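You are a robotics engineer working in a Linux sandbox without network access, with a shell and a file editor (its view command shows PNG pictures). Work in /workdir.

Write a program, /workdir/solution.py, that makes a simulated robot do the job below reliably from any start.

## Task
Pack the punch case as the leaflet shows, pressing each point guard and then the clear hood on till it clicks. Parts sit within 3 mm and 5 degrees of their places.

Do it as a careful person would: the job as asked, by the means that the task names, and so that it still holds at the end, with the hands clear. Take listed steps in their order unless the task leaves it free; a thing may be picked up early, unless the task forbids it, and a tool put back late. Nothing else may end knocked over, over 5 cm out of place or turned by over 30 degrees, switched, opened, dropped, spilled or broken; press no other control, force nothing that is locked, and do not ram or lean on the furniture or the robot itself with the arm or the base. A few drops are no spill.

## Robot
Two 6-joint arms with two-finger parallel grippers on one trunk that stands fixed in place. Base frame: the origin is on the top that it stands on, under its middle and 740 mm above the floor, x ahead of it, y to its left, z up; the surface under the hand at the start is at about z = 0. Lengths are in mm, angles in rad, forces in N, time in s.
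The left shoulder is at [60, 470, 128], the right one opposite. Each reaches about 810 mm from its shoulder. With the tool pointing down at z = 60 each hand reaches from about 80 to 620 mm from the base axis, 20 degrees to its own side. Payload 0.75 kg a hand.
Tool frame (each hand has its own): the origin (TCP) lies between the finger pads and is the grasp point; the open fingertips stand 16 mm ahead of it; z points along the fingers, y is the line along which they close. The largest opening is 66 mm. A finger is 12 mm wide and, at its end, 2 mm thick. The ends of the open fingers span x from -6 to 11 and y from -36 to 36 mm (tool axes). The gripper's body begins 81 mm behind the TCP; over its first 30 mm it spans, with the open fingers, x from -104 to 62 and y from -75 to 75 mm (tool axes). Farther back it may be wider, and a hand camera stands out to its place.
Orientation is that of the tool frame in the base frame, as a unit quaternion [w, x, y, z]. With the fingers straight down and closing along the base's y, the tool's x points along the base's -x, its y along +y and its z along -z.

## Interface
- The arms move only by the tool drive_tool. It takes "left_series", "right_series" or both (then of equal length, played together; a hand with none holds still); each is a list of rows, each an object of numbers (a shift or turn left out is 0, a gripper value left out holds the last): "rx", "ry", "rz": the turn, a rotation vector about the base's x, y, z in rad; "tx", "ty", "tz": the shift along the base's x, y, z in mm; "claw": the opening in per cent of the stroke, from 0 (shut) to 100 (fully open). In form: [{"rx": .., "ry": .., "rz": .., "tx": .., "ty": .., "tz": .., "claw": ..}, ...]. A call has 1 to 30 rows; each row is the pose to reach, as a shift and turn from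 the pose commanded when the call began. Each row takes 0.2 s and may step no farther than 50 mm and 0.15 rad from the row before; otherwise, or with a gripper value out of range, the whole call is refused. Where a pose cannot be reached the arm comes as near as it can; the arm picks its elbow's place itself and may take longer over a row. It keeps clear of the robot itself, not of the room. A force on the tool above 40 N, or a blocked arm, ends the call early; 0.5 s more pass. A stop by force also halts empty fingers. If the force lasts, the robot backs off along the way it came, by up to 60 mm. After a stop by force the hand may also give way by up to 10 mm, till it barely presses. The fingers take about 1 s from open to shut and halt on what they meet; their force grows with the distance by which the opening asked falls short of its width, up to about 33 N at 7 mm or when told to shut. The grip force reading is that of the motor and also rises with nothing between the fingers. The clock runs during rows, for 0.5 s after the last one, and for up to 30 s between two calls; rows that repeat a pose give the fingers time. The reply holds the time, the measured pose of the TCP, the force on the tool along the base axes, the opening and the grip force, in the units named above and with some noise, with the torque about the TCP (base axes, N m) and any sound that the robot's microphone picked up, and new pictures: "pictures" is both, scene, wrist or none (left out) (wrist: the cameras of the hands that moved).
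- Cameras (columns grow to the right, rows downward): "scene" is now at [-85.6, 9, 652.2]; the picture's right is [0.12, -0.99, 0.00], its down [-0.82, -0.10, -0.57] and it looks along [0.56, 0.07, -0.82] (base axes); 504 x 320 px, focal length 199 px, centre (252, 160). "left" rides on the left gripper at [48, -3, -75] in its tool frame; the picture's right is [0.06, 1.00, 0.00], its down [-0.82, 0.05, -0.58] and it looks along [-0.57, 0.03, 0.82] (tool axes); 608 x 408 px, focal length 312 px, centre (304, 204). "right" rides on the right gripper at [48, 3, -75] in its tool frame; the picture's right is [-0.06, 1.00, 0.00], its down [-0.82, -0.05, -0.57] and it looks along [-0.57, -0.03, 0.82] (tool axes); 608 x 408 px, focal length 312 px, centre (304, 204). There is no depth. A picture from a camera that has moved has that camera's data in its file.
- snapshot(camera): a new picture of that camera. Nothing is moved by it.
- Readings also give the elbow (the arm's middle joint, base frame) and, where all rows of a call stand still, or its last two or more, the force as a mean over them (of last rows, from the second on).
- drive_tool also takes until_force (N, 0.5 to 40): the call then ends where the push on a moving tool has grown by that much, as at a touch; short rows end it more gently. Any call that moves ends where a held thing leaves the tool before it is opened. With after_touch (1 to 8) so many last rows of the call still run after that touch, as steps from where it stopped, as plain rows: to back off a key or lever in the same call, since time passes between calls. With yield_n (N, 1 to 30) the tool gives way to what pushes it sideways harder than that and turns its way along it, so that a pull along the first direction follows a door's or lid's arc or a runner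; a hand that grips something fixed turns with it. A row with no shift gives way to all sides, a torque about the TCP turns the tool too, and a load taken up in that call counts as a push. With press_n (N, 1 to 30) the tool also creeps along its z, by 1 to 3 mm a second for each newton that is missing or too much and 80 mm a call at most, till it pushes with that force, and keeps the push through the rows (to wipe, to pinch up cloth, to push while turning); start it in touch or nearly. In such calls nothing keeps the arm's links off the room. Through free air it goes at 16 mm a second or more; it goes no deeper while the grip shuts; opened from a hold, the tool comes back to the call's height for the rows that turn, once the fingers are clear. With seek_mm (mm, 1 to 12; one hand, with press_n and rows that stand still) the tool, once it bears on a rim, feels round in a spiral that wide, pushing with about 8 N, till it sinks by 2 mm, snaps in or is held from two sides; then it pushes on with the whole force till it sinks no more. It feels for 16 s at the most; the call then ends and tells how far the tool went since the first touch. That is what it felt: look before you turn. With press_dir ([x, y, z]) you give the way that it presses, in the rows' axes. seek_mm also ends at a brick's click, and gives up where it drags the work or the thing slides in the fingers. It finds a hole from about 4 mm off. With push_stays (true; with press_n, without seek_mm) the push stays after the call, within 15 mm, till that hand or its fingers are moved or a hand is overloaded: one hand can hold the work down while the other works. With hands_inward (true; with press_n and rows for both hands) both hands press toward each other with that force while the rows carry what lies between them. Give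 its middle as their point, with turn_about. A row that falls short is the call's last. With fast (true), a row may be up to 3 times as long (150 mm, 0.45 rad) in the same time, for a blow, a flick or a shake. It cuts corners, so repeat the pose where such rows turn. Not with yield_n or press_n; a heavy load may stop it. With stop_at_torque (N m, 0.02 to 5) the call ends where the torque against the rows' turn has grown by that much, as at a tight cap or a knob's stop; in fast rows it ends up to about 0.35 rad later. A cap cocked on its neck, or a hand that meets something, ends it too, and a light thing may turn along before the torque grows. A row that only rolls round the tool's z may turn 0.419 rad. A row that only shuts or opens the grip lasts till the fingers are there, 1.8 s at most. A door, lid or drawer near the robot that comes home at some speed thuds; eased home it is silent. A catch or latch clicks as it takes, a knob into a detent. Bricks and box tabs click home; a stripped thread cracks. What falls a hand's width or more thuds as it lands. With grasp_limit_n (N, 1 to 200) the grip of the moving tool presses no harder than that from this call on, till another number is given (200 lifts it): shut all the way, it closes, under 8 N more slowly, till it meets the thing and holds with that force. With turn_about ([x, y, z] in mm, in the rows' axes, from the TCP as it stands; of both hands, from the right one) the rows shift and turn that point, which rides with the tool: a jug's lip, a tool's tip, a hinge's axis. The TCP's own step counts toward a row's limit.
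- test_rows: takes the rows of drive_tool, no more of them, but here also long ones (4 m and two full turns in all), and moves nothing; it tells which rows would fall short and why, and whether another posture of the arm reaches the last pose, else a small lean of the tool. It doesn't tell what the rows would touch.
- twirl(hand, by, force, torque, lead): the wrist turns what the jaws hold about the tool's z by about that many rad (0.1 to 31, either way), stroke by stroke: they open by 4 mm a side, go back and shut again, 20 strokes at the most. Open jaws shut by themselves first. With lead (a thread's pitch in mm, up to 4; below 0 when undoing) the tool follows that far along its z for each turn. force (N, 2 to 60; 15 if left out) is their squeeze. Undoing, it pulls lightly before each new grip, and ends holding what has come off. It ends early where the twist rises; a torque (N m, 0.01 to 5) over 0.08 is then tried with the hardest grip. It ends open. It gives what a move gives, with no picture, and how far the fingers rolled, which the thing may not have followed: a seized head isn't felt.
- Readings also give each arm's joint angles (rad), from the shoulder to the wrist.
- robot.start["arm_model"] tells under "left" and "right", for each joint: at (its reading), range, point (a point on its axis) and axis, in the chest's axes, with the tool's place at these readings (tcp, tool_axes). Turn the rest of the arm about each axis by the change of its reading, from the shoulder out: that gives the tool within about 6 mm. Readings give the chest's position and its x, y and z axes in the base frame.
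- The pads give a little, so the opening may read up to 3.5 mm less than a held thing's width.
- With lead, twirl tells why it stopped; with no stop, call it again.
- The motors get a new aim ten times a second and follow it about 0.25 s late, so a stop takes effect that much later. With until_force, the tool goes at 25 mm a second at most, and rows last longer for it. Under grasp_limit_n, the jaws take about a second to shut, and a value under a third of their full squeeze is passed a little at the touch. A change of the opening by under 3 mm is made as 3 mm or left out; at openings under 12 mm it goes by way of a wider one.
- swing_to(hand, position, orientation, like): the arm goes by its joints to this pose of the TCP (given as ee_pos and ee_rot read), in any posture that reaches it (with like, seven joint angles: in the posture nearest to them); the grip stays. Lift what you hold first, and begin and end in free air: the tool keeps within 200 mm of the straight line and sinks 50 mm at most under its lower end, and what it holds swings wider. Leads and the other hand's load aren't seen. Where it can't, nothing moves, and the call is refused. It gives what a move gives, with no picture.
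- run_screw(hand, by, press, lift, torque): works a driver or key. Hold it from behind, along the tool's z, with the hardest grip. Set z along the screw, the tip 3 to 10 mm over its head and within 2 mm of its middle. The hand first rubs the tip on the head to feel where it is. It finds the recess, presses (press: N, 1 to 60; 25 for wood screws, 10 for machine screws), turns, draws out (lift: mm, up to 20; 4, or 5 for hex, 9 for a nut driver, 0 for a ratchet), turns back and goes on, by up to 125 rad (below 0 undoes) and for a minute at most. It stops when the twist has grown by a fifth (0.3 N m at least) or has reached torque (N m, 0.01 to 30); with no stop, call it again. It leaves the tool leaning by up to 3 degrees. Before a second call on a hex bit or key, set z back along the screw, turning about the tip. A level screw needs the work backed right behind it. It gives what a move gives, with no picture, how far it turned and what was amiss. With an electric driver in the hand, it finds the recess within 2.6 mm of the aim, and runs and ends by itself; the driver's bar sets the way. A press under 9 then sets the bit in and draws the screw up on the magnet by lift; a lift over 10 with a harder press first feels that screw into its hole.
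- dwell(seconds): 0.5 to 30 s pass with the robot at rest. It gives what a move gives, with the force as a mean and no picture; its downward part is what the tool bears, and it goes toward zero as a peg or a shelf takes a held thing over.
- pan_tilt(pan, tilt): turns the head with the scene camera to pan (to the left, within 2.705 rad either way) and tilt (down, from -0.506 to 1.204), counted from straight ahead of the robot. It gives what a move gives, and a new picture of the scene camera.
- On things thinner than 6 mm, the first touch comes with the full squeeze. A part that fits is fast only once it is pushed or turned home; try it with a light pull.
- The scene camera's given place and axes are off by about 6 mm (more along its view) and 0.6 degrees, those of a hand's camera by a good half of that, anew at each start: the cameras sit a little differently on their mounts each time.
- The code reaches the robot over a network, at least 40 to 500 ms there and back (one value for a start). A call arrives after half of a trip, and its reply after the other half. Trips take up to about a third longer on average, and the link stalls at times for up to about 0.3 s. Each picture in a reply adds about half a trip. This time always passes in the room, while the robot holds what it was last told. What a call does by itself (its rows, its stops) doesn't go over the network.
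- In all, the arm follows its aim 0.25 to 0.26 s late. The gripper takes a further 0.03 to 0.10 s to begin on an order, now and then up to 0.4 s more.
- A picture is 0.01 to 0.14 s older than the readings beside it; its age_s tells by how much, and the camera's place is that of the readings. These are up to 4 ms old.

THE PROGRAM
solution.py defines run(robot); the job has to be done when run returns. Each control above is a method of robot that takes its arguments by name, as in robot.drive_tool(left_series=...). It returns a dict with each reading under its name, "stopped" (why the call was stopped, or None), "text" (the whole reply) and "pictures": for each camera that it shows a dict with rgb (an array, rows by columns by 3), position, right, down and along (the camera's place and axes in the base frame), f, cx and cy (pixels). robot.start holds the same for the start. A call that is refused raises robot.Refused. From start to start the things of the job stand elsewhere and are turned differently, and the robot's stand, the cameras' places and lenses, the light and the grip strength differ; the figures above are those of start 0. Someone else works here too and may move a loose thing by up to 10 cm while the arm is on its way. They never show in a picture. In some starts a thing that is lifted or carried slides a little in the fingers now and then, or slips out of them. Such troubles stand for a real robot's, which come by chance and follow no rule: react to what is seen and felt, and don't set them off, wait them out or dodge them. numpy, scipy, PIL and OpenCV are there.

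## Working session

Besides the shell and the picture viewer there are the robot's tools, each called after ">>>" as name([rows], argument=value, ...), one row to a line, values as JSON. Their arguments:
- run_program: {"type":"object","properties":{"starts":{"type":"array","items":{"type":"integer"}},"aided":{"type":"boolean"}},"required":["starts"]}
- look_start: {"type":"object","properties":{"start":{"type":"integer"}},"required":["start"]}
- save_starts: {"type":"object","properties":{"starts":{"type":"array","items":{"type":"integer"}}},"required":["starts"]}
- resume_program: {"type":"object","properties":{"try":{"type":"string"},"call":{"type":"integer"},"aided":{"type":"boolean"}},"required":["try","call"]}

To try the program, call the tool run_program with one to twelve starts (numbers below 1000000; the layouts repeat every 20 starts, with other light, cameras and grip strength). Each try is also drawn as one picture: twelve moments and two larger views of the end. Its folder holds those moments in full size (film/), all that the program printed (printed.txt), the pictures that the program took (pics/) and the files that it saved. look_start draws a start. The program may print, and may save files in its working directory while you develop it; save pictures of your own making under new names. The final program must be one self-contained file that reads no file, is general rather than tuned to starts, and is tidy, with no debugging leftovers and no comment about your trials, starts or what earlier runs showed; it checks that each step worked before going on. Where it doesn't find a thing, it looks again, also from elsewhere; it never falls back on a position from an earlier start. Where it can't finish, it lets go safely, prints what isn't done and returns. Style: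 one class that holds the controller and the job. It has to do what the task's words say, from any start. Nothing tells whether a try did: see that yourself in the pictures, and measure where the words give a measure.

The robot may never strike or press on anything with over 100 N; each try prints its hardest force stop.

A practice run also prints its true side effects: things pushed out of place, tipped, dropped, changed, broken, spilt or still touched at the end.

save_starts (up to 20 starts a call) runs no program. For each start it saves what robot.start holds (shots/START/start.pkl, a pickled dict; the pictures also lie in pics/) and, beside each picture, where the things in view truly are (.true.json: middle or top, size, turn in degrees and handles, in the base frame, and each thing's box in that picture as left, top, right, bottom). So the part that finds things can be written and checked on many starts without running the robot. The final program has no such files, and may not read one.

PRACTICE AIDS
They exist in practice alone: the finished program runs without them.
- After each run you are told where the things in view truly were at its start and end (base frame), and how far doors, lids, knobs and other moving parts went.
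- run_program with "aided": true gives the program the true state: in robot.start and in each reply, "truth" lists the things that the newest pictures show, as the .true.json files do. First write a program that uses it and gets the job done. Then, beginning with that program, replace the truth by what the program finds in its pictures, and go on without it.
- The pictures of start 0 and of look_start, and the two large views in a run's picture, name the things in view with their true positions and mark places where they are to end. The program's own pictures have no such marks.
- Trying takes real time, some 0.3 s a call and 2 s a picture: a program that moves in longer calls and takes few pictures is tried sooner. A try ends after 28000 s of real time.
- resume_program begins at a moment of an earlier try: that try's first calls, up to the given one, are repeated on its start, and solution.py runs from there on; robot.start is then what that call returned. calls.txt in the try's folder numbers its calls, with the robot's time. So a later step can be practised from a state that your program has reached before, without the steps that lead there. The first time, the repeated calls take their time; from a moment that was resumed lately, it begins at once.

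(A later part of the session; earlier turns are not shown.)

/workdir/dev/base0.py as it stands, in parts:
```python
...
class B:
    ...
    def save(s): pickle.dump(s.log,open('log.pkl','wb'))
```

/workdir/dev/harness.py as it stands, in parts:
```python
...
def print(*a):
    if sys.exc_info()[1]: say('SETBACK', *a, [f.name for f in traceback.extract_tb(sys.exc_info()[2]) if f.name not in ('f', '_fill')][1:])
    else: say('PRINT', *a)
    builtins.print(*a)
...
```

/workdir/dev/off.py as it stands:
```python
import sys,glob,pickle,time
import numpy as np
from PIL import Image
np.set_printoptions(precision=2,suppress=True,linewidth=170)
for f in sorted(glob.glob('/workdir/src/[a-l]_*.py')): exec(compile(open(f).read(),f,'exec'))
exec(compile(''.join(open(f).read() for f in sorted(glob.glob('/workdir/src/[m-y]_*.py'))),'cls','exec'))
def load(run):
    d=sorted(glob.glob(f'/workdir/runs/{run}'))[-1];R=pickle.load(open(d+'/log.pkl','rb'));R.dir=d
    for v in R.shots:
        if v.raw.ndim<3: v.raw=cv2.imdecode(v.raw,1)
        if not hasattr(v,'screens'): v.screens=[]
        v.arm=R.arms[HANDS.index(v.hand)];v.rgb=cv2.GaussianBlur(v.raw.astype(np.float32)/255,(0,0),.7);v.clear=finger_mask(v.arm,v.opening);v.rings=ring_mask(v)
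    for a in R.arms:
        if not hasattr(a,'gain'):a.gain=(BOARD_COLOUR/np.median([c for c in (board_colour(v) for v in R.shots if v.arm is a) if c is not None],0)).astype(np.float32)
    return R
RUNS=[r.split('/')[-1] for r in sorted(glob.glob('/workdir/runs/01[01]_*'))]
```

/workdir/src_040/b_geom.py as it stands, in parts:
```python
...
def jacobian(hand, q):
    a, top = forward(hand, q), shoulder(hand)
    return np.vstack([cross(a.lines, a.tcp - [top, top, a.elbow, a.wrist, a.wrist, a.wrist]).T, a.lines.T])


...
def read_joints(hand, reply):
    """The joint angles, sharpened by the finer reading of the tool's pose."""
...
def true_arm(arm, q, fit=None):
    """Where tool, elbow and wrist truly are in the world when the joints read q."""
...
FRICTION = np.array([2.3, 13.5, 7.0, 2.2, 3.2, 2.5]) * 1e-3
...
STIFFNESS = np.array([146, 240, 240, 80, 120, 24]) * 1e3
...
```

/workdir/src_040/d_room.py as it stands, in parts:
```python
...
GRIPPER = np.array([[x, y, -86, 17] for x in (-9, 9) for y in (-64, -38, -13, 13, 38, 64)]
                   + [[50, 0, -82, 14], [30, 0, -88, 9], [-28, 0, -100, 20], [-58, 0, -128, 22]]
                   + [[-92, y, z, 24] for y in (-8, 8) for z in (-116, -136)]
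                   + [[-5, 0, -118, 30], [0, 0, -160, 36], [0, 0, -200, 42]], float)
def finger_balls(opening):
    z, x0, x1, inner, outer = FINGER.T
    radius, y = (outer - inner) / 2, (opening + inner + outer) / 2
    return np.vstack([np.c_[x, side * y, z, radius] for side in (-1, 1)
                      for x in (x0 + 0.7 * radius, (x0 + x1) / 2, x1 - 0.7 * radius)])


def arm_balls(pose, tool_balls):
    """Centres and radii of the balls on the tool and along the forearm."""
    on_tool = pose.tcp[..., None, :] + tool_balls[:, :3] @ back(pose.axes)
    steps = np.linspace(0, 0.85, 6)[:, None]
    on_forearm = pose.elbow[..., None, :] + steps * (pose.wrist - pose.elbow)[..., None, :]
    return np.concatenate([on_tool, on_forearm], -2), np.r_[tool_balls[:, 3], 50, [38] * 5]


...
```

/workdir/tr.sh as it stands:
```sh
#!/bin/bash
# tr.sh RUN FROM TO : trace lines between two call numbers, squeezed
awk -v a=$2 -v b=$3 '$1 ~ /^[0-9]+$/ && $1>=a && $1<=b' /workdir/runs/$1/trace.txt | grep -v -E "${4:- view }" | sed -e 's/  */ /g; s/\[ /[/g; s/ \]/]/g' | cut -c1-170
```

```bash
cd /workdir && cat src/h_grasp.py | sed -n 80,126p; cat src/d_room.py | sed -n 55,104p; ls runs/040_start97/pics | awk -F_ '$1>490 && $1<560' | grep png | tr '\n' ' '; sed -n 470,500p runs/040_start97/calls.txt | tr '\n' ';'
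```

```text
# The hood on its side is too wide for one hand. Each hand presses the corner of one pad on an end of
# it, near the face that is to be on top, and it swings round under its own weight as they lift it.
# Friction holds it short of hanging straight, so the hands then roll on a little.
SQUEEZE, PIVOT_INSET = 9.5, 10.0
HOOD_BALANCE, RISE = np.array([0.0, 0.0, 8.0]), np.eye(6)[2]
STANDING_SPOTS = np.stack(grid((-85.0, 82.0, 100.0, 116.0), (-40.0, 0.0, 40.0), [0.0]), -1)
PINCHES = [Bag(roll=roll, lean=lean, skew=skew, twist=twist, tip=tip) for roll, lean, skew, twist, tip in
           np.transpose(grid((22, 12), (35, 43), (20, 32, -20), (-90, 90), (0, -7, 7, -14, 14, -22))) * DEG]


def swing_of(hood, top, spot=None):
    """How the hood comes to rest with this face up, on a spot or where it is.

    Gives the pivot's way as legs of rows (place, yaw, share of the swing, share of the hands' roll),
    and the hood's axes by rows.
    """
    pivot = HOOD_BALANCE + top * (np.abs(top) @ HOOD.size - PIVOT_INSET - top @ HOOD_BALANCE)
    start, yaw, reach = hood.centre + hood.axes @ pivot, lengthwise(hood), norm((HOOD.size + np.abs(pivot))[::2])
    square = rot_z(-yaw) @ hood.axes
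    swing = turn_of(align(square @ top, UP))
    roll = np.round(swing[1] / (np.pi / 2)) / 2
    end = np.r_[start[:2], 0, yaw, 1, roll] if spot is None else np.r_[spot, 0, 1, roll]
    end[2] = ground(end[:3]) + 2 * np.abs(top) @ HOOD.size - PIVOT_INSET
    high = max(ground(start), ground(end[:3])) + reach + 12
    corners = np.array([[*start, yaw, 0, -roll], [*start[:2], high, yaw, 1, -roll], [*end[:2], high, *end[3:]], end])
    legs = [np.linspace(a, b, int(norm((b - a) / [6, 6, 4, 0.03, 1, 0.1])) + 3) for a, b in zip(corners, corners[1:])]
    return Bag(pivot=pivot, legs=legs, axes=lambda rows: rot_z(rows[..., 3]) @ turn(rows[..., 4:5] * swing) @ square)


def pinch_pose(hand, pinch, rows, out=0.0):
    """Poses of a tool whose outer pad is on, or so far off, the hood's end along these rows; and the pad's corner."""
    s, level = SIDE[hand], rot_z(rows[..., 3])
    axes = rot_y(pinch.tip) @ tool_axes(s * (np.pi / 2 - pinch.skew), pinch.lean) @ rot_z(s * pinch.twist)
    corner = FINGERTIP + np.sign(s * axes[1]) * [4.5, -STROKE / 2, 0]
    axes = level @ rot_y(pinch.roll * rows[..., 5]) @ axes
    return rows[..., :3] - s * (HOOD.size[1] + out) * level[..., 1] - axes @ corner, axes, corner


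def swings_free(pinch, swing):
    """True if the hood, as it swings, misses all of the hand but the finger that holds it."""
    rows = np.vstack(swing.legs[:2])[::2]
    tcp, axes, corner = pinch_pose("left", pinch, rows)
    balls = np.vstack([finger_balls(STROKE), GRIPPER])
    balls = balls[norm(balls[:, :3] - corner) > 30]
    local = (tcp[:, None] + balls[:, :3] @ back(axes) - rows[:, None, :3]) @ swing.axes(rows) + swing.pivot
    return (gap_to(box(np.zeros(3), HOOD.size), local) - balls[:, 3]).min() > 4
    return standing_on_base(world, [([0, 0, 0], [0, 0, 64], 52), ([0, 0, 0], [0, 0, 108], 38),
                                    ([0, 0, 108], [-85, 0, 650], 33), *pedestals((22, 105), (170, 66))])


def out_of_bounds(world):
    """Where no hand goes: round the arms' feet, behind the mast, and towards the wall and the table's ends."""
    behind = [box(([x, 0, 0] - world.origin) @ world.axes, [200, y, 1000], world.axes.T)
              for x, y in ((-250, 280), (-420, 1000))]
    return standing_on_base(world, pedestals((22, 120), (120, 112))) + behind + [
        box([470, 0, 0], [100, 1000, 1000]), box([270, 820, 0], [250, 200, 1000]), box([0, -820, 0], [1000, 200, 130])]


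# Sections of a finger in tool axes: z, its span in x, and its span in y beyond the pad's face.
FINGER = np.array([[15, -1, 9, 0, 2], [8, -3, 10, 0.5, 5], [0, -6, 11, 1.3, 8], [-10, -10, 13, 2.5, 13],
                   [-20, -14, 15, 4, 18], [-31, -18, 18, 5, 22], [-43, -23, 25, 6, 26],
                   [-54, -26, 28, 7, 28], [-66, -20, 20, 7, 29]])
# Balls (x, y, z, radius) that cover the rail, the camera, the bracket and the wrist.
GRIPPER = np.array([[x, y, -86, 17] for x in (-9, 9) for y in (-64, -38, -13, 13, 38, 64)]
                   + [[50, 0, -82, 14], [30, 0, -88, 9], [-28, 0, -100, 20], [-58, 0, -128, 22]]
                   + [[-92, y, z, 24] for y in (-8, 8) for z in (-116, -136)]
                   + [[-5, 0, -118, 30], [0, 0, -160, 36], [0, 0, -200, 42]], float)


def finger_balls(opening):
    z, x0, x1, inner, outer = FINGER.T
    radius, y = (outer - inner) / 2, (opening + inner + outer) / 2
    return np.vstack([np.c_[x, side * y, z, radius] for side in (-1, 1)
                      for x in (x0 + 0.7 * radius, (x0 + x1) / 2, x1 - 0.7 * radius)])


def arm_balls(pose, tool_balls):
    """Centres and radii of the balls on the tool and along the forearm."""
    on_tool = pose.tcp[..., None, :] + tool_balls[:, :3] @ back(pose.axes)
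    steps = np.linspace(0, 0.85, 6)[:, None]
    on_forearm = pose.elbow[..., None, :] + steps * (pose.wrist - pose.elbow)[..., None, :]
    return np.concatenate([on_tool, on_forearm], -2), np.r_[tool_balls[:, 3], 50, [38] * 5]


def arm_solids(pose, opening):
    """The whole arm as a few boxes and rods."""
    blocks = [([0, 0, -86], [22, 78, 13]), ([40, 0, -83], [22, 9, 10]), ([-57, 0, -126], [58, 25, 31])]
    for side in (-1, 1):
        blocks += [([x, side * (opening / 2 + y), z], half) for x, y, z, half in
                   ((3, 5, 7, [9, 4.5, 9.5]), (0, 11, -16, [17, 10, 14]), (1, 17, -52, [27, 13, 22]))]
    solids = [box(pose.tcp + pose.axes @ at, half, pose.axes) for at, half in blocks]
    beyond = 35 * unit(pose.wrist - pose.elbow)
    return solids + [rod(pose.tcp - 98 * pose.axes[:, 2], pose.wrist, 36),
                     rod(pose.elbow - beyond, pose.wrist + beyond, 42), rod(pose.shoulder, pose.elbow, 55)]


494_right.png 497_right.png 499_right.png 501_right.png 508_right.png 509_right.png 511_left.png 512_right.png 524_right.png 526_left.png 527_right.png 529_left.png 531_right.png 533_left.png 534_left.png 536_right.png 537_left.png 538_right.png 559_left.png 470 1736.9 s drive_tool;471 1742.7 s drive_tool;472 1749.3 s drive_tool;473 1752.2 s drive_tool;474 1759.2 s drive_tool;475 1761.4 s drive_tool;476 1766.4 s drive_tool;477 1774.1 s drive_tool;478 1776.3 s drive_tool;479 1782.8 s drive_tool;480 1788.0 s drive_tool;481 1791.6 s drive_tool;482 1793.5 s drive_tool;483 1795.3 s drive_tool;484 1798.7 s drive_tool;485 1800.6 s drive_tool;486 1802.5 s drive_tool;487 1804.3 s drive_tool;488 1807.0 s drive_tool;489 1809.8 s drive_tool;490 1811.9 s drive_tool;491 1813.3 s drive_tool;492 1816.5 s drive_tool;493 1817.9 s drive_tool;494 1821.1 s drive_tool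;495 1826.7 s drive_tool;496 1827.7 s swing_to;497 1829.5 s drive_tool;498 1836.8 s drive_tool;499 1837.9 s swing_to;500 1839.7 s drive_tool;
```

```bash
cd /workdir && cat > dev/t110.py <<'E'
from off import *
R=load('040_start97')
for a in R.arms:
    a.world=R.world
    for n in (489,490):
        e=R.log[n][2];q=read_joints(a.hand,e);T=true_arm(a,q)
        J=jacobian(a.hand,q)
        print(a.hand,n,'q',q,'tcp',T.tcp)
        Jm=J.copy();Jm[:3]/=1000
        W=np.linalg.inv(Jm.T)
        print(' force per Nm of each joint\n',W[:3])
        c,r=arm_balls(T,np.vstack([finger_balls(66),GRIPPER]))
        i=np.argsort(c[:,2]-r)[:2];print(' lowest',c[i],r[i])
print(FRICTION,STIFFNESS, FRICTION*STIFFNESS/1000)
E
cd dev && python3 t110.py; cd ..; python3 - <<'E'
from PIL import Image
import glob
d='/workdir/runs/040_start97/pics/'
ims=[Image.open(d+n+'.png') for n in ('511_left','512_right','524_right','526_left')]
m=Image.new('RGB',(1216,816))
for i,im in enumerate(ims): m.paste(im,(608*(i%2),408*(i//2)))
m.save('/workdir/v/m.png')
E
```

```text
left 489 q [ 0.65  0.28  1.87  0.7   0.76 -0.17] tcp [ 75.59 163.39  66.66]
 force per Nm of each joint
 [[-1.55  2.19 -3.41 -0.64  1.77 -0.29]
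 [-2.04 -1.66  2.58  0.86  0.39 -2.75]
 [-0.   -1.81 -1.18 -2.    2.28  2.78]]
 lowest [[ 78.65 184.67  35.23]
 [ 82.73 183.54  36.  ]] [1. 1.]
left 490 q [ 0.65  0.26  1.86  0.67  0.79 -0.14] tcp [ 75.69 164.58  75.02]
 force per Nm of each joint
 [[-1.54  2.23 -3.42 -0.52  1.74 -0.41]
 [-2.04 -1.69  2.58  0.82  0.37 -2.69]
 [-0.   -1.72 -1.28 -1.83  2.35  2.61]]
 lowest [[ 78.72 186.15  43.78]
 [ 82.8  185.    44.53]] [1. 1.]
right 489 q [ 0.74  0.48  1.54  0.57  0.93 -0.12] tcp [ 89.41 -16.94  66.86]
 force per Nm of each joint
 [[-1.47  2.22 -3.81 -0.44  2.04 -0.33]
 [ 1.59  2.05 -3.51 -0.79  0.47  2.48]
 [-0.   -1.46 -1.19 -1.06  2.25  1.78]]
 lowest [[ 95.72 -37.59  35.5 ]
 [ 99.58 -35.85  36.27]] [1. 1.]
right 490 q [ 0.74  0.47  1.52  0.55  0.96 -0.1 ] tcp [ 88.89 -16.26  77.48]
 force per Nm of each joint
 [[-1.46  2.27 -3.84 -0.38  2.04 -0.37]
 [ 1.58  2.09 -3.54 -0.74  0.47  2.42]
 [-0.   -1.37 -1.32 -0.98  2.29  1.72]]
 lowest [[ 94.94 -36.96  46.1 ]
 [ 98.8  -35.22  46.83]] [1. 1.]
[0.   0.01 0.01 0.   0.   0.  ] [146000. 240000. 240000.  80000. 120000.  24000.] [0.34 3.24 1.68 0.18 0.38 0.06]
```

View /workdir/v/m.png

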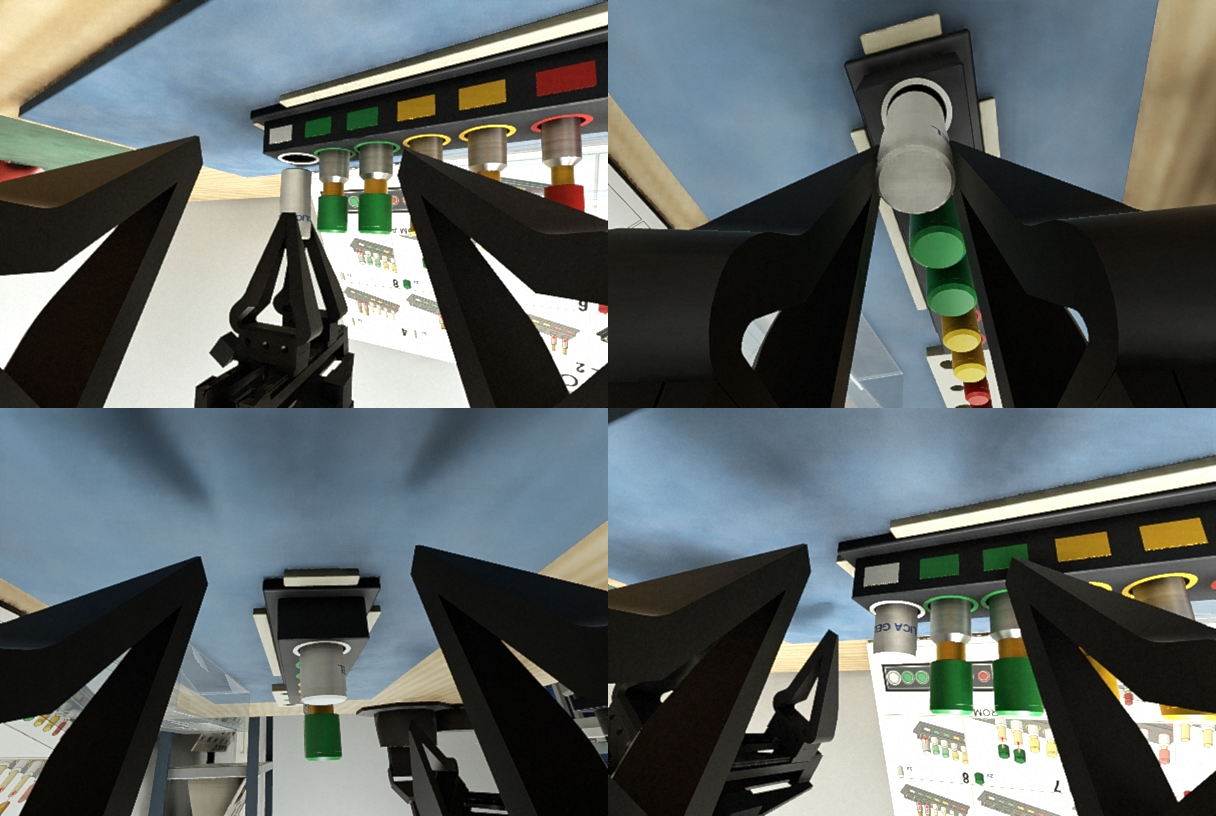

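```bash
cd /workdir && cat > dev/t111.py <<'E'
from off import *
R=load(sys.argv[1])
idx=[int(i) for i in sys.argv[2].split(',')]
m=Image.new('RGB',(1216,408*((len(idx)+1)//2)))
for i,k in enumerate(idx): m.paste(Image.fromarray(R.shots[k].raw),(608*(i%2),408*(i//2)))
m.save('/workdir/v/m.png')
E
cd dev && python3 t111.py 040_start97 141,142,143,144; cd ..; ./tr.sh 040_start97 520 540 XXX | grep view
```

```text
520 view 157 right False (10, 10) off 0.00 deg [0. 0. 0.]
522 view 158 right True (154, 169) off 0.04 deg [0.1 -0.01 -0.03]
525 view 159 right True (68, 72) off 0.02 deg [0. 0.02 -0.02]
527 view 160 left True (90, 92) off 0.03 deg [-0.05 0.05 -0.03]
528 view 161 right True (151, 151) off 0.01 deg [0.05 0.01 0.05]
530 view 162 left True (92, 106) off 0.02 deg [0.04 0.03 -0.01]
532 view 163 left True (123, 127) off 0.02 deg [0.05 0.01 -0.05]
533 view 164 right True (66, 71) off 0.03 deg [-0.02 0.09 0.06]
534 view 165 left True (133, 139) off 0.01 deg [-0.02 0.03 0.02]
536 view 166 right True (127, 137) off 0.03 deg [0.05 0.12 0.02]
```

View /workdir/v/m.png

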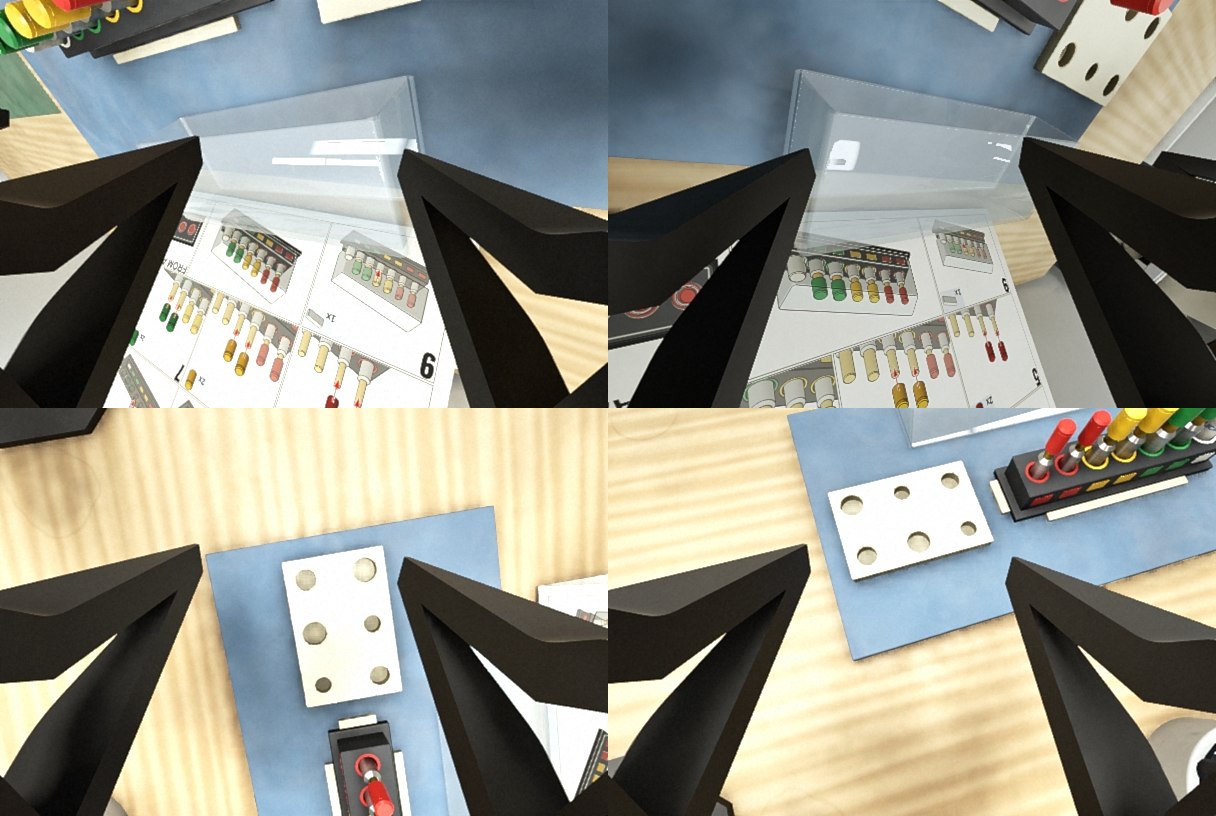

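```bash
cd /workdir && ./tr.sh 040_start107 0 9999 | grep -n -E "SETBACK|=== slot" | head -30; ./tr.sh 040_start107 0 9999 | awk '/=== slot 4/{f=1} /=== slot 6/{f=0} f' | head -120; grep -A16 -E "^(start )?7\b" truth.txt | head -30
```

```text
23:31 === slot 0
38:58 === slot 1
54:86 === slot 2
70:110 === slot 3
86:147 === slot 4
101:178 === slot 5
103:180 SETBACK setback: the large punch is not where it was ['advance', 'fill', 'fetch', 'next_part', 'inspect']
124:207 === slot 5
125:207 SETBACK setback: no large punch is to be seen ['advance', 'fill', 'fetch', 'next_part']
145:232 === slot 5
147:234 SETBACK setback: the large punch is not where it was ['advance', 'fill', 'fetch', 'next_part', 'inspect']
167:261 === slot 5
195:316 === slot 6
218:359 === slot 7
242:399 === slot 8
265:444 === slot 9
301:514 === slot 10
324:555 === slot 11
347:598 === slot 12
362:624 === slot 13
147 === slot 4
149 inspected large punch [61.98 202.87 46.56] [0. -0. 1.] 0.85
149 MOVE large punch left w30 lean -12 wd 20 direct
152 settle 0.56 [-0.67 0.51 0.84]
156 settle 0.65 [-0.26 0.4 -0.46]
157 grip 0 -> 19.0 32.7
158 grip 0 -> 19.0 32.6
159 hold n1 False d [0. 0. 0.] turn [0. 0. 0.] sup 0.87/144 open 19.0
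161 hold n1 False d [0. 0. 0.] turn [0. 0. 0.] sup 0.87/144 open 19.0
165 hold n2 False d [-0. -0.1 -0.2] turn [-0. -0.1 0.] sup 0.87/49 open 19.0
169 settle 0.86 [-0.2 -0.22 0.82]
170 lower 10.2 foot [-0.65 -27.78 36.27] tilt 1.0 F [-0.5, 0.9, -3.8]
172 sunk [-0.45 0.53 4.86] tilt 0.1 [1.1, -4.2, -2.6]
174 grip 31.0 -> 31.0 0.1
178 IN 4 True [-0.27 0.05 -0.34] tilt 0.2 sup 0.87/57
178 === slot 5
180 still large punch False 1 0.10/48
180 SETBACK setback: the large punch is not where it was ['advance', 'fill', 'fetch', 'next_part', 'inspect']
181 grip 76.9 -> 65.9 0.1
182 grip 77.0 -> 66.0 0.0
207 IN 5 False [0.05 -0.09 3.25] tilt 0.1 sup 0.03/45
207 IN 6 False [0. 0. 0.] tilt 0.0 sup 0.00/0
207 IN 7 False [0. 0. 0.] tilt 0.0 sup 0.00/0
207 IN 8 False [0. 0. 0.] tilt 0.0 sup 0.00/0
207 IN 9 False [0. 0. 0.] tilt 0.0 sup 0.00/0
207 IN 10 False [0. 0. 0.] tilt 0.0 sup 0.00/0
207 IN 12 False [-0.51 -0.07 2.63] tilt 0.2 sup 0.22/16
207 stock leaflet [267. 0. 136.] [0.5 -0. 0.9] 0.79
207 stock hood [134. 119. 37.] [1. -0.1 0.] 0.95
207 stock yellow guard [-54. -192. 21.] [-0.5 0.9 0.] 0.94
207 stock red guard [-104. -268. 19.] [0.9 0.5 -0.] 0.95
207 stock green guard [10. -260. 23.] [-0. 0. 1.] 0.91
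207 stock green guard [65. -62. 23.] [0. 0. 1.] 0.90
207 stock yellow guard [179. -122. 9.] [-0.1 1. -0.] 0.89
207 stock red guard [-134. 44. 8.] [1. 0.3 0.] 0.82
207 stock canister [134. -73. 36.] [-0. 0. 1.] 0.81
207 stock yellow guard [112. 422. 8.] [1. 0.2 0.] 0.53
207 stock canister [186. 7. 21.] [0.4 -0.8 0.5] 0.52
207 === slot 5
207 SETBACK setback: no large punch is to be seen ['advance', 'fill', 'fetch', 'next_part']
208 grip 76.9 -> 65.9 0.0
209 grip 77.0 -> 66.0 0.1
232 IN 5 False [-0.1 -0.03 8.08] tilt 0.2 sup 0.06/89
232 IN 6 False [0. 0. 0.] tilt 0.0 sup 0.00/0
232 IN 7 False [0. 0. 0.] tilt 0.0 sup 0.00/0
232 IN 8 False [0. 0. 0.] tilt 0.0 sup 0.00/0
232 IN 9 False [0. 0. 0.] tilt 0.0 sup 0.00/0
232 IN 10 False [0. 0. 0.] tilt 0.0 sup 0.00/0
232 IN 12 False [0.99 -0.64 6.85] tilt 0.9 sup 0.18/55
232 stock leaflet [267. 0. 135.] [0.5 -0. 0.9] 0.83
232 stock hood [134. 119. 37.] [1. -0.1 0.] 0.97
232 stock red guard [-104. -268. 19.] [0.9 0.5 0.] 0.95
232 stock yellow guard [-54. -192. 21.] [-0.5 0.9 0.] 0.95
232 stock green guard [10. -260. 24.] [0. 0. 1.] 0.92
232 stock green guard [65. -62. 23.] [0. 0. 1.] 0.88
232 stock red guard [-135. 44. 7.] [1. 0.3 -0.] 0.83
232 stock canister [134. -73. 36.] [-0. -0. 1.] 0.82
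232 stock yellow guard [179. -122. 9.] [-0.2 1. 0.] 0.78
232 stock large punch [89. 414. 10.] [1. 0.2 -0.] 0.70
232 === slot 5
234 still large punch False 1 0.15/48
234 SETBACK setback: the large punch is not where it was ['advance', 'fill', 'fetch', 'next_part', 'inspect']
235 grip 76.9 -> 65.9 0.1
236 grip 77.0 -> 66.0 0.1
261 IN 5 False [-0.14 -0. 7.52] tilt 0.2 sup 0.15/14
261 IN 6 False [0. 0. 0.] tilt 0.0 sup 0.00/0
261 IN 7 False [0. 0. 0.] tilt 0.0 sup 0.00/0
261 IN 8 False [0. 0. 0.] tilt 0.0 sup 0.00/0
261 IN 9 False [0. 0. 0.] tilt 0.0 sup 0.00/0
261 IN 10 False [0. 0. 0.] tilt 0.0 sup 0.00/0
261 IN 12 False [-0.07 0.1 8.47] tilt 0.1 sup 0.15/10
261 stock leaflet [267. -0. 135.] [0.5 0. 0.9] 0.73
261 stock hood [134. 119. 37.] [1. -0.1 0.] 1.08
261 stock yellow guard [-53. -193. 21.] [-0.5 0.9 0.] 0.95
261 stock red guard [-103. -268. 19.] [0.9 0.5 0.] 0.95
261 stock green guard [10. -260. 24.] [0. 0. 1.] 0.94
261 stock green guard [65. -62. 23.] [0. 0. 1.] 0.91
261 stock red guard [-135. 44. 7.] [1. 0.3 -0.] 0.88
261 stock canister [134. -73. 36.] [-0. -0. 1.] 0.81
261 stock large punch [89. 414. 10.] [1. 0.2 0.] 0.77
261 stock yellow guard [179. -123. 9.] [-0.2 1. -0.] 0.75
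261 === slot 5
263 inspected large punch [88.74 414.47 9.73] [0.97 0.25 0.] 0.67
263 MOVE large punch left w29 lean -49 wd 20 ('via', array([-160., -110., 35.]), array([0., 0., 1.]))
266 settle 0.47 [0.15 0.12 -1.42]
268 settle 0.83 [-0.23 0.11 0.58]
269 grip 0 -> 19.0 33.0
270 grip 0 -> 19.0 33.3
271 hold n1 False d [0. 0. 0.] turn [0. 0. 0.] sup 0.57/144 open 19.0
273 hold n1 False d [0. 0. 0.] turn [0. 0. 0.] sup 0.57/144 open 19.0
277 hold n2 False d [-0.3 -0.1 -0.7] turn [-0.1 -0.1 0.1] sup 0.87/76 open 19.0
281 settle 0.94 [0.36 -1.25 0.94]
282 lower 5.6 foot [-161.04 -107.98 -0.42] tilt 0.5 F [-0.1, 2.3, -1.0]
284 grip 31.0 -> 31.0 0.0
287 inspected large punch [-160.56 -108.27 34.74] [-0. -0. 1.] 0.79
287 MOVE large punch right w41 lean -12 wd 20 direct
292 settle 0.95 [-0.82 1.16 0.88]
297 settle 0.44 [0.23 0.26 0.15]
298 grip 0 -> 19.0 33.1
299 grip 0 -> 19.0 33.1
300 hold n1 False d [0. 0. 0.] turn [0. 0. 0.] sup 0.80/144 open 19.0
301 hold n1 False d [0. 0. 0.] turn [0. 0. 0.] sup 0.80/144 open 19.0
305 hold n2 False d [-0.2 0.1 -0.1] turn [0.2 -0.3 -0.] sup 0.77/44 open 19.0
308 settle 1.17 [0.29 0.27 1.4]
309 lower 9.6 foot [-0.55 -58.54 38.86] tilt 0.7 F [2.2, 2.5, 0.8]
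310 pushed [-0.4 -0.12 13.04] tilt 0.0 [-3.9, -4.0, -4.8]
311 sunk [0.09 0.12 12.54] tilt 0.2 [-2.0, -3.7, -3.9]
313 grip 31.0 -> 31.0 0.0
316 IN 5 True [-0.05 0.15 -0.49] tilt 0.1 sup 0.65/51
```

```bash
cd /workdir && cat src/o_stock.py src/t_job.py
```

```text
    # ------------------------------------------------------------ knowing what lies where

    def take_stock(self):
        """Looks over the whole table and finds the leaflet, the hood and every part anew."""
        self.views = []
        for arm in self.arms:
            self.park(self.other(arm))
            self.survey(arm, 8)
        self.park(self.arms[1])
        # What both shoulders are off by is an error in the board's place, which the hands see better than the head.
        shift = (self.arms[0].fit[9:12] + self.arms[1].fit[9:12]) * [0.5, 0.5, 0]
        for place in (self.world.origin, *(arm.fit[9:12] for arm in self.arms)):
            place -= shift
        self.leaflet, last_seen, self.hood, self.loose = find_leaflet(self.views), self.hood, None, []
        self.packed.pop(LAST, None)
        hood = find_hood(self.views, self.leaflet, self.scenery())
        if self.hood_put_on and not (hood and norm(hood.centre[:2]) > 30):
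            self.packed[LAST] = new_thing(HOOD, SLOTS[LAST].centre, np.eye(3))
            return
        self.hood, self.hood_put_on = hood or last_seen, False
        if not self.hood:
            raise RuntimeError("the hood is not to be seen")
        for index, slot in enumerate(SLOTS[:LAST]):
            views = views_of(slot.centre + (slot.kind in PUNCHES) * 12 * UP, self.views, self.scenery(), 6)
            if index not in self.packed or not self.still_there(self.packed[index], views, *self.packed.values()):
                if slot.on is None or slot.on in self.packed:
                    self.find_in(index, views)
                if index not in self.packed:
                    self.done.discard(index)
        self.loose = self.believed(find_parts(self.views, self.scenery()))
        for part in self.loose:
            part.views = views_of(part.centre, self.views, self.scenery(part), 3)

    def believed(self, parts):
        """Those of these parts that were plainly seen, or may be of a kind that the case still lacks."""
        lacking = [slot.kind for index, slot in enumerate(SLOTS) if index not in self.packed]
        lacking += list(PUNCHES) * any(kind in PUNCHES for kind in lacking)
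        return [part for part in parts if part.support > 0.65 or part.kind in lacking]

    def find_in(self, index, views):
        """Books the slot's thing as packed, be it not yet pressed home, if the pictures show it there."""
        slot = SLOTS[index]
        self.packed.pop(index, None)
        blockers = self.scenery(*self.packed.values(), self.hood) if index == LAST else self.scenery()
        found = [fit_pose(new_thing(slot.kind, slot.centre + height * UP, slot.axes), views,
                          spread_of(1.5, [1, 1, 3]), (3, 2, 1.5, 1), blockers) for height in (0, 4, 8)]
        thing = max(found, key=lambda thing: thing.support)
        if thing.support > 0.4 and norm((thing.centre - slot.centre)[:2]) < 3 and angle(thing.axes[:, 2], UP) < 5 * DEG:
            self.packed[index] = thing
        return index in self.packed

    def still_there(self, thing, views, *without):
        """False if the pictures show the thing's place without it."""
        check = fit_pose(Bag(**vars(thing)), views, spread_of(2, 1), (2.5, 1.5), self.scenery(thing, *without))
        return check.sought < 14 or check.support > 0.25

    def inspect(self, part):
        """Looks closely at a loose part: what it is, how it lies, and which end is its top."""
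        options = rests(PUNCHES, 0, 90) if part.kind in PUNCHES else rests([part.kind], 0, 55, 90)
        views, older, shown = [], part.views[:3], np.zeros(2)

        def merit(ways):
            ends = (np.clip(ways @ part.axes[:, 2:] * [-1, 1], 0, 0.8) ** 2 / (1 + 2 * shown)).max(1) + 0.02
            return (ends if part.kind in GUARDS else norm(ways[:, :2])) * (0.2 + freshness(ways, part.centre, views))

        for _ in range(4):
            view = self.look_at(self.arms, part, (120, 200), merit) or self.look_at(self.arms, part, (200, 320), merit)
            if not view:
                break
            views.append(view)
            spot = part.centre + part.kind.pieces[0][2] * part.axes[:, 2]
            seen = identify(spot, options, views + older, self.scenery(part))
            if not seen or not self.still_there(seen, [view], part):
                raise RuntimeError(f"the {part.kind.name} is not where it was")
            part.kind, part.centre, part.axes, part.support = seen.kind, seen.centre, seen.axes, seen.support
            part.views, sure = views + older[:1], True
            if part.kind in GUARDS:
                bore, shown = hollowness(part, views, self.scenery(part))
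                bore = np.where(shown > 0.4, bore, 0.06)
                sure = bore.max() > 0.2 or shown.min() > 1 or (shown.max() > 1 and len(views) > 1 and not lies(part))
                if bore[1] > bore[0]:
                    part.axes, shown = part.axes @ rot_y(np.pi), shown[::-1]
            if sure and len(part.views) > 1:
                return
        if not views:
            raise RuntimeError(f"cannot get a look at the {part.kind.name}")

    def inspect_hood(self):
        """Looks at the loose hood from three sides."""
        hood, views = self.hood, []
        for _ in range(3):
            self.look_round(hood, views)
        seen = hood_near(hood.centre, lengthwise(hood), lies(hood), views, self.scenery(hood))
        if not seen:
            self.hood = None
            raise RuntimeError("the hood is not where it was")
        hood.centre, hood.support, hood.views = seen.centre, seen.support, views
        hood.axes = seen.axes @ rot_y(np.pi * (seen.axes[:, 2] @ hood.axes[:, 2] < 0))
        return hood

    # ------------------------------------------------------------ the job

    def next_part(self, kind):
        """The loose part of this kind that is best taken, looked at closely."""
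        looked = []
        while True:
            parts = [part for part in self.loose if part.kind is kind]
            doubtful = [part for part in self.loose if kind in PUNCHES and part.kind in PUNCHES
                        and not any(part is other for other in looked)]
            if not parts and not doubtful:
                raise RuntimeError(f"no {kind.name} is to be seen")
            part = (max(parts, key=lambda part: max(self.ease(part, part), -20) + 20 * part.support) if parts
                    else min(doubtful, key=lambda part: part.support))
            self.inspect(part)
            looked.append(part)
            if part.kind is kind:
                return part

    def make_room(self, thing, slot):
        """Moves aside what keeps the hands from a thing or its slot; failing that, allows a closer shave."""
        crowded = (thing if self.ease(thing, lowest_pose(slot)) > -np.inf else slot).centre
        near = sorted((other for other in [self.hood, *self.loose] if other is not thing),
                      key=lambda other: gap_to(solids_of(other)[0], crowded))[:3]
        to_blame = (other for other in near if self.plan(thing, slot, other))
        if not (self.plan(thing, slot, *near) and self.move_aside(next(to_blame, near[0]), crowded)):
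            self.slack = min(self.slack + 1.25, 2.5)

    def move_aside(self, thing, crowded):
        """Takes a thing to a free place far from a point, or at least shifts it. False if no hand can."""
        if thing is not self.hood:
            self.inspect(thing)
        elif self.upright_hood() is not thing:
            return True
        here, moves = self.choices(thing, thing), []
        for place in self.resting_places(thing):
            move = best_move(here, self.choices(thing, place))
            if move and norm(place.centre - crowded) > 130:
                move.to, move.worth = place, move.worth + 0.2 * min(self.elbow_room(thing, place), 120)
                moves.append(move)
        move = max(moves, key=lambda move: move.worth, default=None) or self.plan_shift(thing)
        if move:
            self.relocate(thing, move)
        return bool(move)

    def relocate(self, thing, move):
        """Takes a thing to the free place that the move names, or shifts it if it names none."""
        if move.to:
            self.take(thing, move)
            self.set_down(move.arm, move.to)
        else:
            self.shift(thing, move)

    def elbow_room(self, thing, place):
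        """How far the thing would be, at this place, from the case and the other loose parts."""
        solid = solids_of(new_thing(thing.kind, place.centre, place.axes))[0]
        return gap_to(solid, np.vstack([HOLES, *(part.centre for part in self.loose if part is not thing)])).min()

    def check(self, index):
        """Looks at a slot from two sides and returns the thing in it."""
        slot, views = SLOTS[index], []
        for _ in range(4):
            self.look_round(self.packed.get(index) or new_thing(slot.kind, slot.centre, slot.axes), views)
            if len(views) > 1 and self.find_in(index, views):
                return self.packed[index]
        raise RuntimeError(f"the {slot.kind.name} is not in its place")

    def fetch(self, index):
        """Gets a slot's thing into it, by way of other places where it can't go there at once."""
        slot, self.slack = SLOTS[index], 0
        for _ in range(9):
            thing = self.upright_hood() if index == LAST else self.next_part(slot.kind)
            move = self.plan(thing, slot)
            if not move:
                self.make_room(thing, slot)
            elif move.to is not slot:
                self.relocate(thing, move)
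            else:
                self.take(thing, move)
                self.clicks = 0
                self.insert(move.arm, slot)
                self.packed[index] = thing
                self.loose = self.believed(other for other in self.loose if other is not thing)
                if index == LAST:
                    self.hood, self.hood_put_on = None, True
                return
        raise RuntimeError(f"no way to get the {slot.kind.name} to its place")

    def fill(self, index):
        """Puts a slot's thing in, presses it home, and sees that it sits right."""
        slot = SLOTS[index]
        if index not in self.packed:
            self.fetch(index)
        for attempt in range(3):
            if index == LAST and not self.clicks:
                self.level_hood(slot)
            proud = (self.check(index).centre - slot.centre)[2]
            if proud < 2 and (self.clicks or not slot.snaps or (attempt == 2 and proud < 0.3)):
                self.clicks = 0
                self.done.add(index)
                return
            if attempt < 2:
                self.press(self.packed[index], slot)
        raise RuntimeError(f"the {slot.kind.name} does not go home")

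    def come_clear(self, arm):
        """Backs a hand out of whatever it was doing, and puts down what it still holds."""
        if arm.held and arm.opening < 3:
            arm.held = None
        if not arm.held:
            self.grip(arm, arm.opening + GAPE)
        if self.room(arm, arm.q)[0] < 20:
            self.rise(arm, 45 + (SLOTS[LAST].free if arm.held and arm.held.kind is HOOD else 0))
        if arm.held:
            self.set_down(arm)

    def let_down(self, arm):
        """Lowers what the hand holds where it is, till something bears it, and lets go."""
        if arm.held:
            self.descend(arm, 350)
            self.let_go(arm)

    def recover(self):
        """Frees both hands after a setback."""
        for arm in sorted(self.arms, key=lambda arm: bool(arm.held)):
            for step in (self.come_clear, self.come_clear, self.let_down):
                if self.attempt(step, arm):
                    break

    def attempt(self, step, *things):
        """Runs a step. False, with a word on why, if it could not be done."""
        try:
            step(*things)
        except self.troubles as trouble:
            print(f"setback: {trouble}")
            return False
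        return True

    def advance(self):
        """Fills the next slot. At first and after a setback it looks over the table before."""
        if not self.world.origin.any():
            self.find_world()
        if self.setbacks or not self.views:
            self.take_stock()
        self.fill(min(set(range(len(SLOTS))) - self.done))

    def pack(self):
        """Fills the slots in the leaflet's order, and sends the arms home."""
        while len(self.done) < len(SLOTS) and self.setbacks <= PATIENCE:
            self.setbacks = 0 if self.attempt(self.advance) else self.setbacks + 1
            if self.setbacks:
                self.recover()
        for arm in self.arms:
            self.attempt(self.park, arm)
        missing = [slot.kind.name for index, slot in enumerate(SLOTS) if index not in self.done]
        print("not done: " + ", ".join(missing) if missing else "the case is packed")
```

```bash
cd /workdir && ./tr.sh 040_start107 178 180 XXX; ./tr.sh 040_start107 232 234 XXX | grep -v -E "stock|IN "; ./tr.sh 040_start107 261 263 XXX | grep -v -E "stock|IN "; cat src/f_things.py | sed -n 100,278p
```

```text
178 view 55 left True (160, 170) off 0.02 deg [0.07 0.09 0.07]
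178 IN 4 True [-0.27 0.05 -0.34] tilt 0.2 sup 0.87/57
178 === slot 5
180 view 56 left True (49, 52) off 0.01 deg [0.01 0. 0.01]
180 still large punch False 1 0.10/48
180 SETBACK setback: the large punch is not where it was ['advance', 'fill', 'fetch', 'next_part', 'inspect']
232 === slot 5
234 view 89 left False (0, 0) off 0.00 deg [0. 0. 0.]
234 still large punch False 1 0.15/48
234 SETBACK setback: the large punch is not where it was ['advance', 'fill', 'fetch', 'next_part', 'inspect']
261 === slot 5
263 view 106 left False (0, 0) off 0.00 deg [0. 0. 0.]
263 inspected large punch [88.74 414.47 9.73] [0.97 0.25 0.] 0.67
263 MOVE large punch left w29 lean -49 wd 20 ('via', array([-160., -110., 35.]), array([0., 0., 1.]))
# A cylinder's outline: which end each point is on (0 for a side), and where along that stretch.
OUTLINE_END = np.repeat([0, 0, -1, 1], 8)
OUTLINE_SIDE = np.repeat([-1, 1, 0, 0], 8)
OUTLINE_SHARE = np.tile(np.linspace(-0.86, 0.86, 8), 4)


def cylinder_outline(eye, centre, axis, radius, half, rim):
    """Points round the outlines of cylinders as the eye sees them, their normals, and which count."""
    along = ((eye - centre) * axis).sum(-1, keepdims=True)
    aside = eye - centre - along * axis
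    graze = np.arccos(np.minimum(radius / (norm(aside)[..., None] + 1e-9), 1))
    face_shows = OUTLINE_END * along > half
    around = np.where(face_shows, np.pi - (np.pi - graze) * OUTLINE_SHARE, graze * OUTLINE_SHARE)
    around = np.where(OUTLINE_END == 0, graze * OUTLINE_SIDE, around)[..., None]
    centre, axis, aside = centre[..., None, :], axis[..., None, :], unit(aside)[..., None, :]
    radial = np.cos(around) * aside + np.sin(around) * cross(axis, aside)
    stretch = np.where(OUTLINE_END == 0, OUTLINE_SHARE, OUTLINE_END)[:, None]
    offsets = stretch * (half - rim) * axis + (radius - rim) * radial
    normals = unit(cross(np.where(OUTLINE_END[:, None] == 0, axis, cross(axis, radial)), centre + offsets - eye))
    normals *= np.sign((normals * offsets).sum(-1, keepdims=True))
    return centre + offsets + rim * normals, normals, face_shows | (graze > 0.6)


def box_edges(size, step):
    """Points along the edges of a box, with the outward directions of the two faces that meet there."""
    rows = []
    for i, j, k in ((0, 1, 2), (1, 2, 0), (2, 0, 1)):
        count = int(2 * size[k] / step)
        for a, b, t in zip(*grid((-1, 1), (-1, 1), (np.arange(count) * 2 + 1) / max(count, 1) - 1)):
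            one, two = a * np.eye(3)[i], b * np.eye(3)[j]
            rows.append([(one + two + t * np.eye(3)[k]) * size, one, two])
    return np.moveaxis(np.array(rows), 1, 0)


HOOD.edges = box_edges(HOOD.size, 9)
LEAFLET.edges = box_edges(LEAFLET.size, 12)
LEAFLET.edges = LEAFLET.edges[:, (LEAFLET.edges[0, :, 2] < 0) & (LEAFLET.edges[1:, :, 0].sum(0) < 0)]


def outline(kind, centre, axes, eye):
    """Points on the outline of things of one kind, their normals, which count, and the colour inside."""
    if kind in (HOOD, LEAFLET):
        points, one, two = (edges @ back(axes) for edges in kind.edges)
        points = points + centre[..., None, :]
        normals = unit(cross(cross(one, two), points - eye))
        if kind is LEAFLET:
            upper, outward = np.ones(points.shape[:-1], bool), one + two + axes[..., None, :, 0]
        else:
            upper = np.maximum(one[..., 2], two[..., 2]) > 0.72
            outward = one * (one[..., 2:] < 0.72) + two * (two[..., 2:] < 0.72)
        normals *= np.sign((normals * outward).sum(-1, keepdims=True))
        shows = [((eye - points) * face).sum(-1) > 0 for face in (one, two)]
        colours = np.where(upper.reshape(-1, upper.shape[-1])[0] & (kind is HOOD), MILKY, WHITE)
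        return points, normals, upper | (shows[0] != shows[1]), colours
    found = []
    for radius, half, at, rim, colour in kind.pieces:
        points, normals, counts = cylinder_outline(eye, centre + at * axes[..., 2], axes[..., 2], radius, half, rim)
        found.append((points, normals, counts & (OUTLINE_END * at >= 0), np.full(len(OUTLINE_END), colour)))
    return [np.concatenate(some, axis) for some, axis in zip(zip(*found), (-2, -2, -1, 0))]


def steps_in(inner, outer, colours):
    """How much the picture falls off from inner to outer colours, on the outline of these colours."""
    fall = inner - outer
    return np.where(colours == WHITE, norm(fall) / 1.7, (fall * TINTS[colours]).sum(-1))


def evidence(kind, centres, axes, views):
    """For each of many poses of a thing, how many points of its outline stand out, and how many could."""
    total, count = 0.0, 0
    for view in views:
        points, normals, counts, colours = outline(kind, centres, axes, view.at)
        width = max(1.6, 1.5 * depth(view, np.mean(centres, 0)) / view.f)
        pixels = [project(view, points + way * width * normals) for way in (-1, 1)]
        inner, outer = (balanced(view, some) for some in pixels)
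        score = np.clip(steps_in(inner, outer, colours) / np.where(colours < WHITE, 0.22, 0.1), -1, 1)
        score *= np.where(colours == kind.colour, shares(inner)[..., kind.colour], 0.4)
        counts = counts & in_sight(view, pixels[0]) & in_sight(view, pixels[1])
        counts &= sample(view.rings, (pixels[0] + pixels[1]) / 2) < 128
        total, count = total + (score * counts).sum(-1), count + counts.sum(-1)
    return total, count


def likeness(kind, centres, axes, views):
    total, count = evidence(kind, centres, axes, views)
    return total / (count + 8)


def cover(kind, centres, axes, views):
    """For each of many poses of a part, how much more of its colour than of others its first piece covers."""
    radius, half, at, rim, colour = kind.pieces[0]
    middles, total = centres + at * axes[..., 2], 0.0
    for view in views:
        middle = project(view, middles)[:, None]
        spokes = project(view, cylinder_outline(view.at, middles, axes[..., 2], radius, half, rim)[0]) - middle
        spokes = np.take_along_axis(spokes, np.arctan2(spokes[..., 1], spokes[..., 0]).argsort(1)[..., None], 1)
        chords = np.roll(spokes, 1, 1) - np.roll(spokes, -1, 1)
        areas = (chords[..., 0] * spokes[..., 1] - chords[..., 1] * spokes[..., 0]) / 4
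        rgb = view.rgb * view.arm.gain
        light = np.clip(rgb.max(-1) / 0.3, 0.2, 1)
        votes = (2 * shares(rgb / np.maximum(light, 0.4)[..., None])[..., colour] - 1) * light * (view.clear > 250)
        votes = np.mean([sample(np.float32(votes), middle + np.sqrt(k / 8) * spokes) for k in (1, 3, 5, 7)], 0)
        total = total + (votes * areas).sum(1) * (depth(view, middles.mean(0)) / view.f) ** 2
    return total / (4 * radius * half)


def fit_pose(thing, views, spread, reaches, blockers):
    """Fits a thing's pose to its outlines, given the covariance of its turn and place.

    Its support becomes the share of the outline that is found where it belongs.
    """
    centre0, axes0, prior = thing.centre, thing.axes, np.linalg.inv(spread)
    thing.support, thing.sought, thing.spread = 0.0, 0, spread
    for reach in reaches:
        rows = [np.zeros((0, 12))]
        for view in views:
            points, normals, counts, colours = outline(thing.kind, thing.centre, thing.axes, view.at)
            counts = counts & visible(view, points, blockers)
            points, normals, colours = points[counts], normals[counts], colours[counts]
            pixel = depth(view, points)[:, None] / view.f
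            span = np.ceil(max(reach * view.f / norm(thing.centre - view.at), 2))
            offsets = np.arange(-span - 1, span + 1.01, 0.5)
            lines = project(view, points[:, None] + normals[:, None] * (offsets * pixel)[..., None])
            rgb = balanced(view, lines)
            response = steps_in(rgb[:, :-4], rgb[:, 4:], colours[:, None])
            shift, height = peaks(response * (1 - 0.4 * (offsets[2:-2] / span) ** 2), offsets[2:-2])
            found = np.clip(height / np.where(colours < WHITE, 0.06, 0.03) - 0.4, 0, 1)
            if thing.kind.colour < WHITE:
                beyond = balanced(view, project(view, points + normals * np.maximum(3.5, 3 * pixel)))
                found *= 1 - 0.7 * shares(beyond)[:, thing.kind.colour] * (colours < WHITE)
            edges = points + normals * shift[:, None] * pixel
            plain = in_sight(view, lines).all(1) & (sample(view.rings, project(view, edges)) < 128)
            rows.append(np.c_[edges, points, normals, pixel, found, colours][plain])
        rows = np.vstack(rows)
        if len(rows) < 8:
            return thing
        edges, normals, pixel, found = rows[:, :3], rows[:, 6:9], rows[:, 9], rows[:, 10]
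        local, noise = (rows[:, 3:6] - thing.centre) @ thing.axes, np.hypot(0.5 * pixel, 0.25)
        trust = found * np.where(rows[:, 11] == thing.kind.colour, 1, 0.3)
        for _ in range(4):
            levers = local @ thing.axes.T
            miss = ((edges - thing.centre - levers) * normals).sum(1)
            slope = np.c_[cross(levers, normals), normals]
            width = np.maximum(noise, 0.3 * reach)
            weight = 0.25 * trust / (width ** 2 + miss ** 2)
            thing.spread = np.linalg.inv(slope.T * weight @ slope + prior)
            away = np.r_[turn_of(thing.axes @ axes0.T), thing.centre - centre0]
            step = thing.spread @ (slope.T * weight @ miss - prior @ away)
            thing.axes, thing.centre = turn(step[:3]) @ thing.axes, thing.centre + step[3:]
        thing.support = (found * np.exp(-0.5 * (miss / (1.5 * noise)) ** 2)).sum() / (len(rows) + 4)
        thing.sought = len(rows)
    return thing


def spread_of(turns, shifts, axes=np.eye(3)):
    """A covariance from the doubts in turn (degrees) about, and shift along, each of these axes."""
    both = np.kron(np.eye(2), axes)
    return both @ np.diag(np.r_[np.ones(3) * turns * DEG, np.ones(3) * shifts] ** 2) @ both.T


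def hollowness(guard, views, blockers):
    """How clearly a bore shows in a guard's lower end and in its upper end.

    Also gives for each end how well the pictures show it; 1 is well enough.
    """
    kind, ring = guard.kind, heading(np.arange(24) * np.pi / 12) @ guard.axes.T
    shifts = np.stack(grid(*[np.arange(-1.5, 1.6, 0.5)] * 2), -1)[:, None] @ guard.axes[:, :2].T
    bore, shown = np.zeros(2), np.zeros(2)
    for end, way in enumerate((-1, 1)):
        middle = guard.centre + way * kind.half * guard.axes[:, 2]
        for view in views:
            facing = way * unit(view.at - middle) @ guard.axes[:, 2]
            if facing > 0.3 and visible(view, middle + (kind.radius - 2) * ring, blockers).mean() > 0.85:
                rings = np.array([middle + shifts + (kind.radius - inset) * ring for inset in (4.4, 2.3)])
                inner, rim = np.maximum(balanced(view, project(view, rings)) @ (TINTS[kind.colour] + 0.5), 0) + 0.04
                weight = (facing * kind.radius * view.f / norm(view.at - middle) / 7) ** 2
                bore[end] += weight * np.percentile(np.log(rim / inner), 12, axis=1).max()
                shown[end] += weight
    return bore / np.maximum(shown, 1e-6), shown
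```

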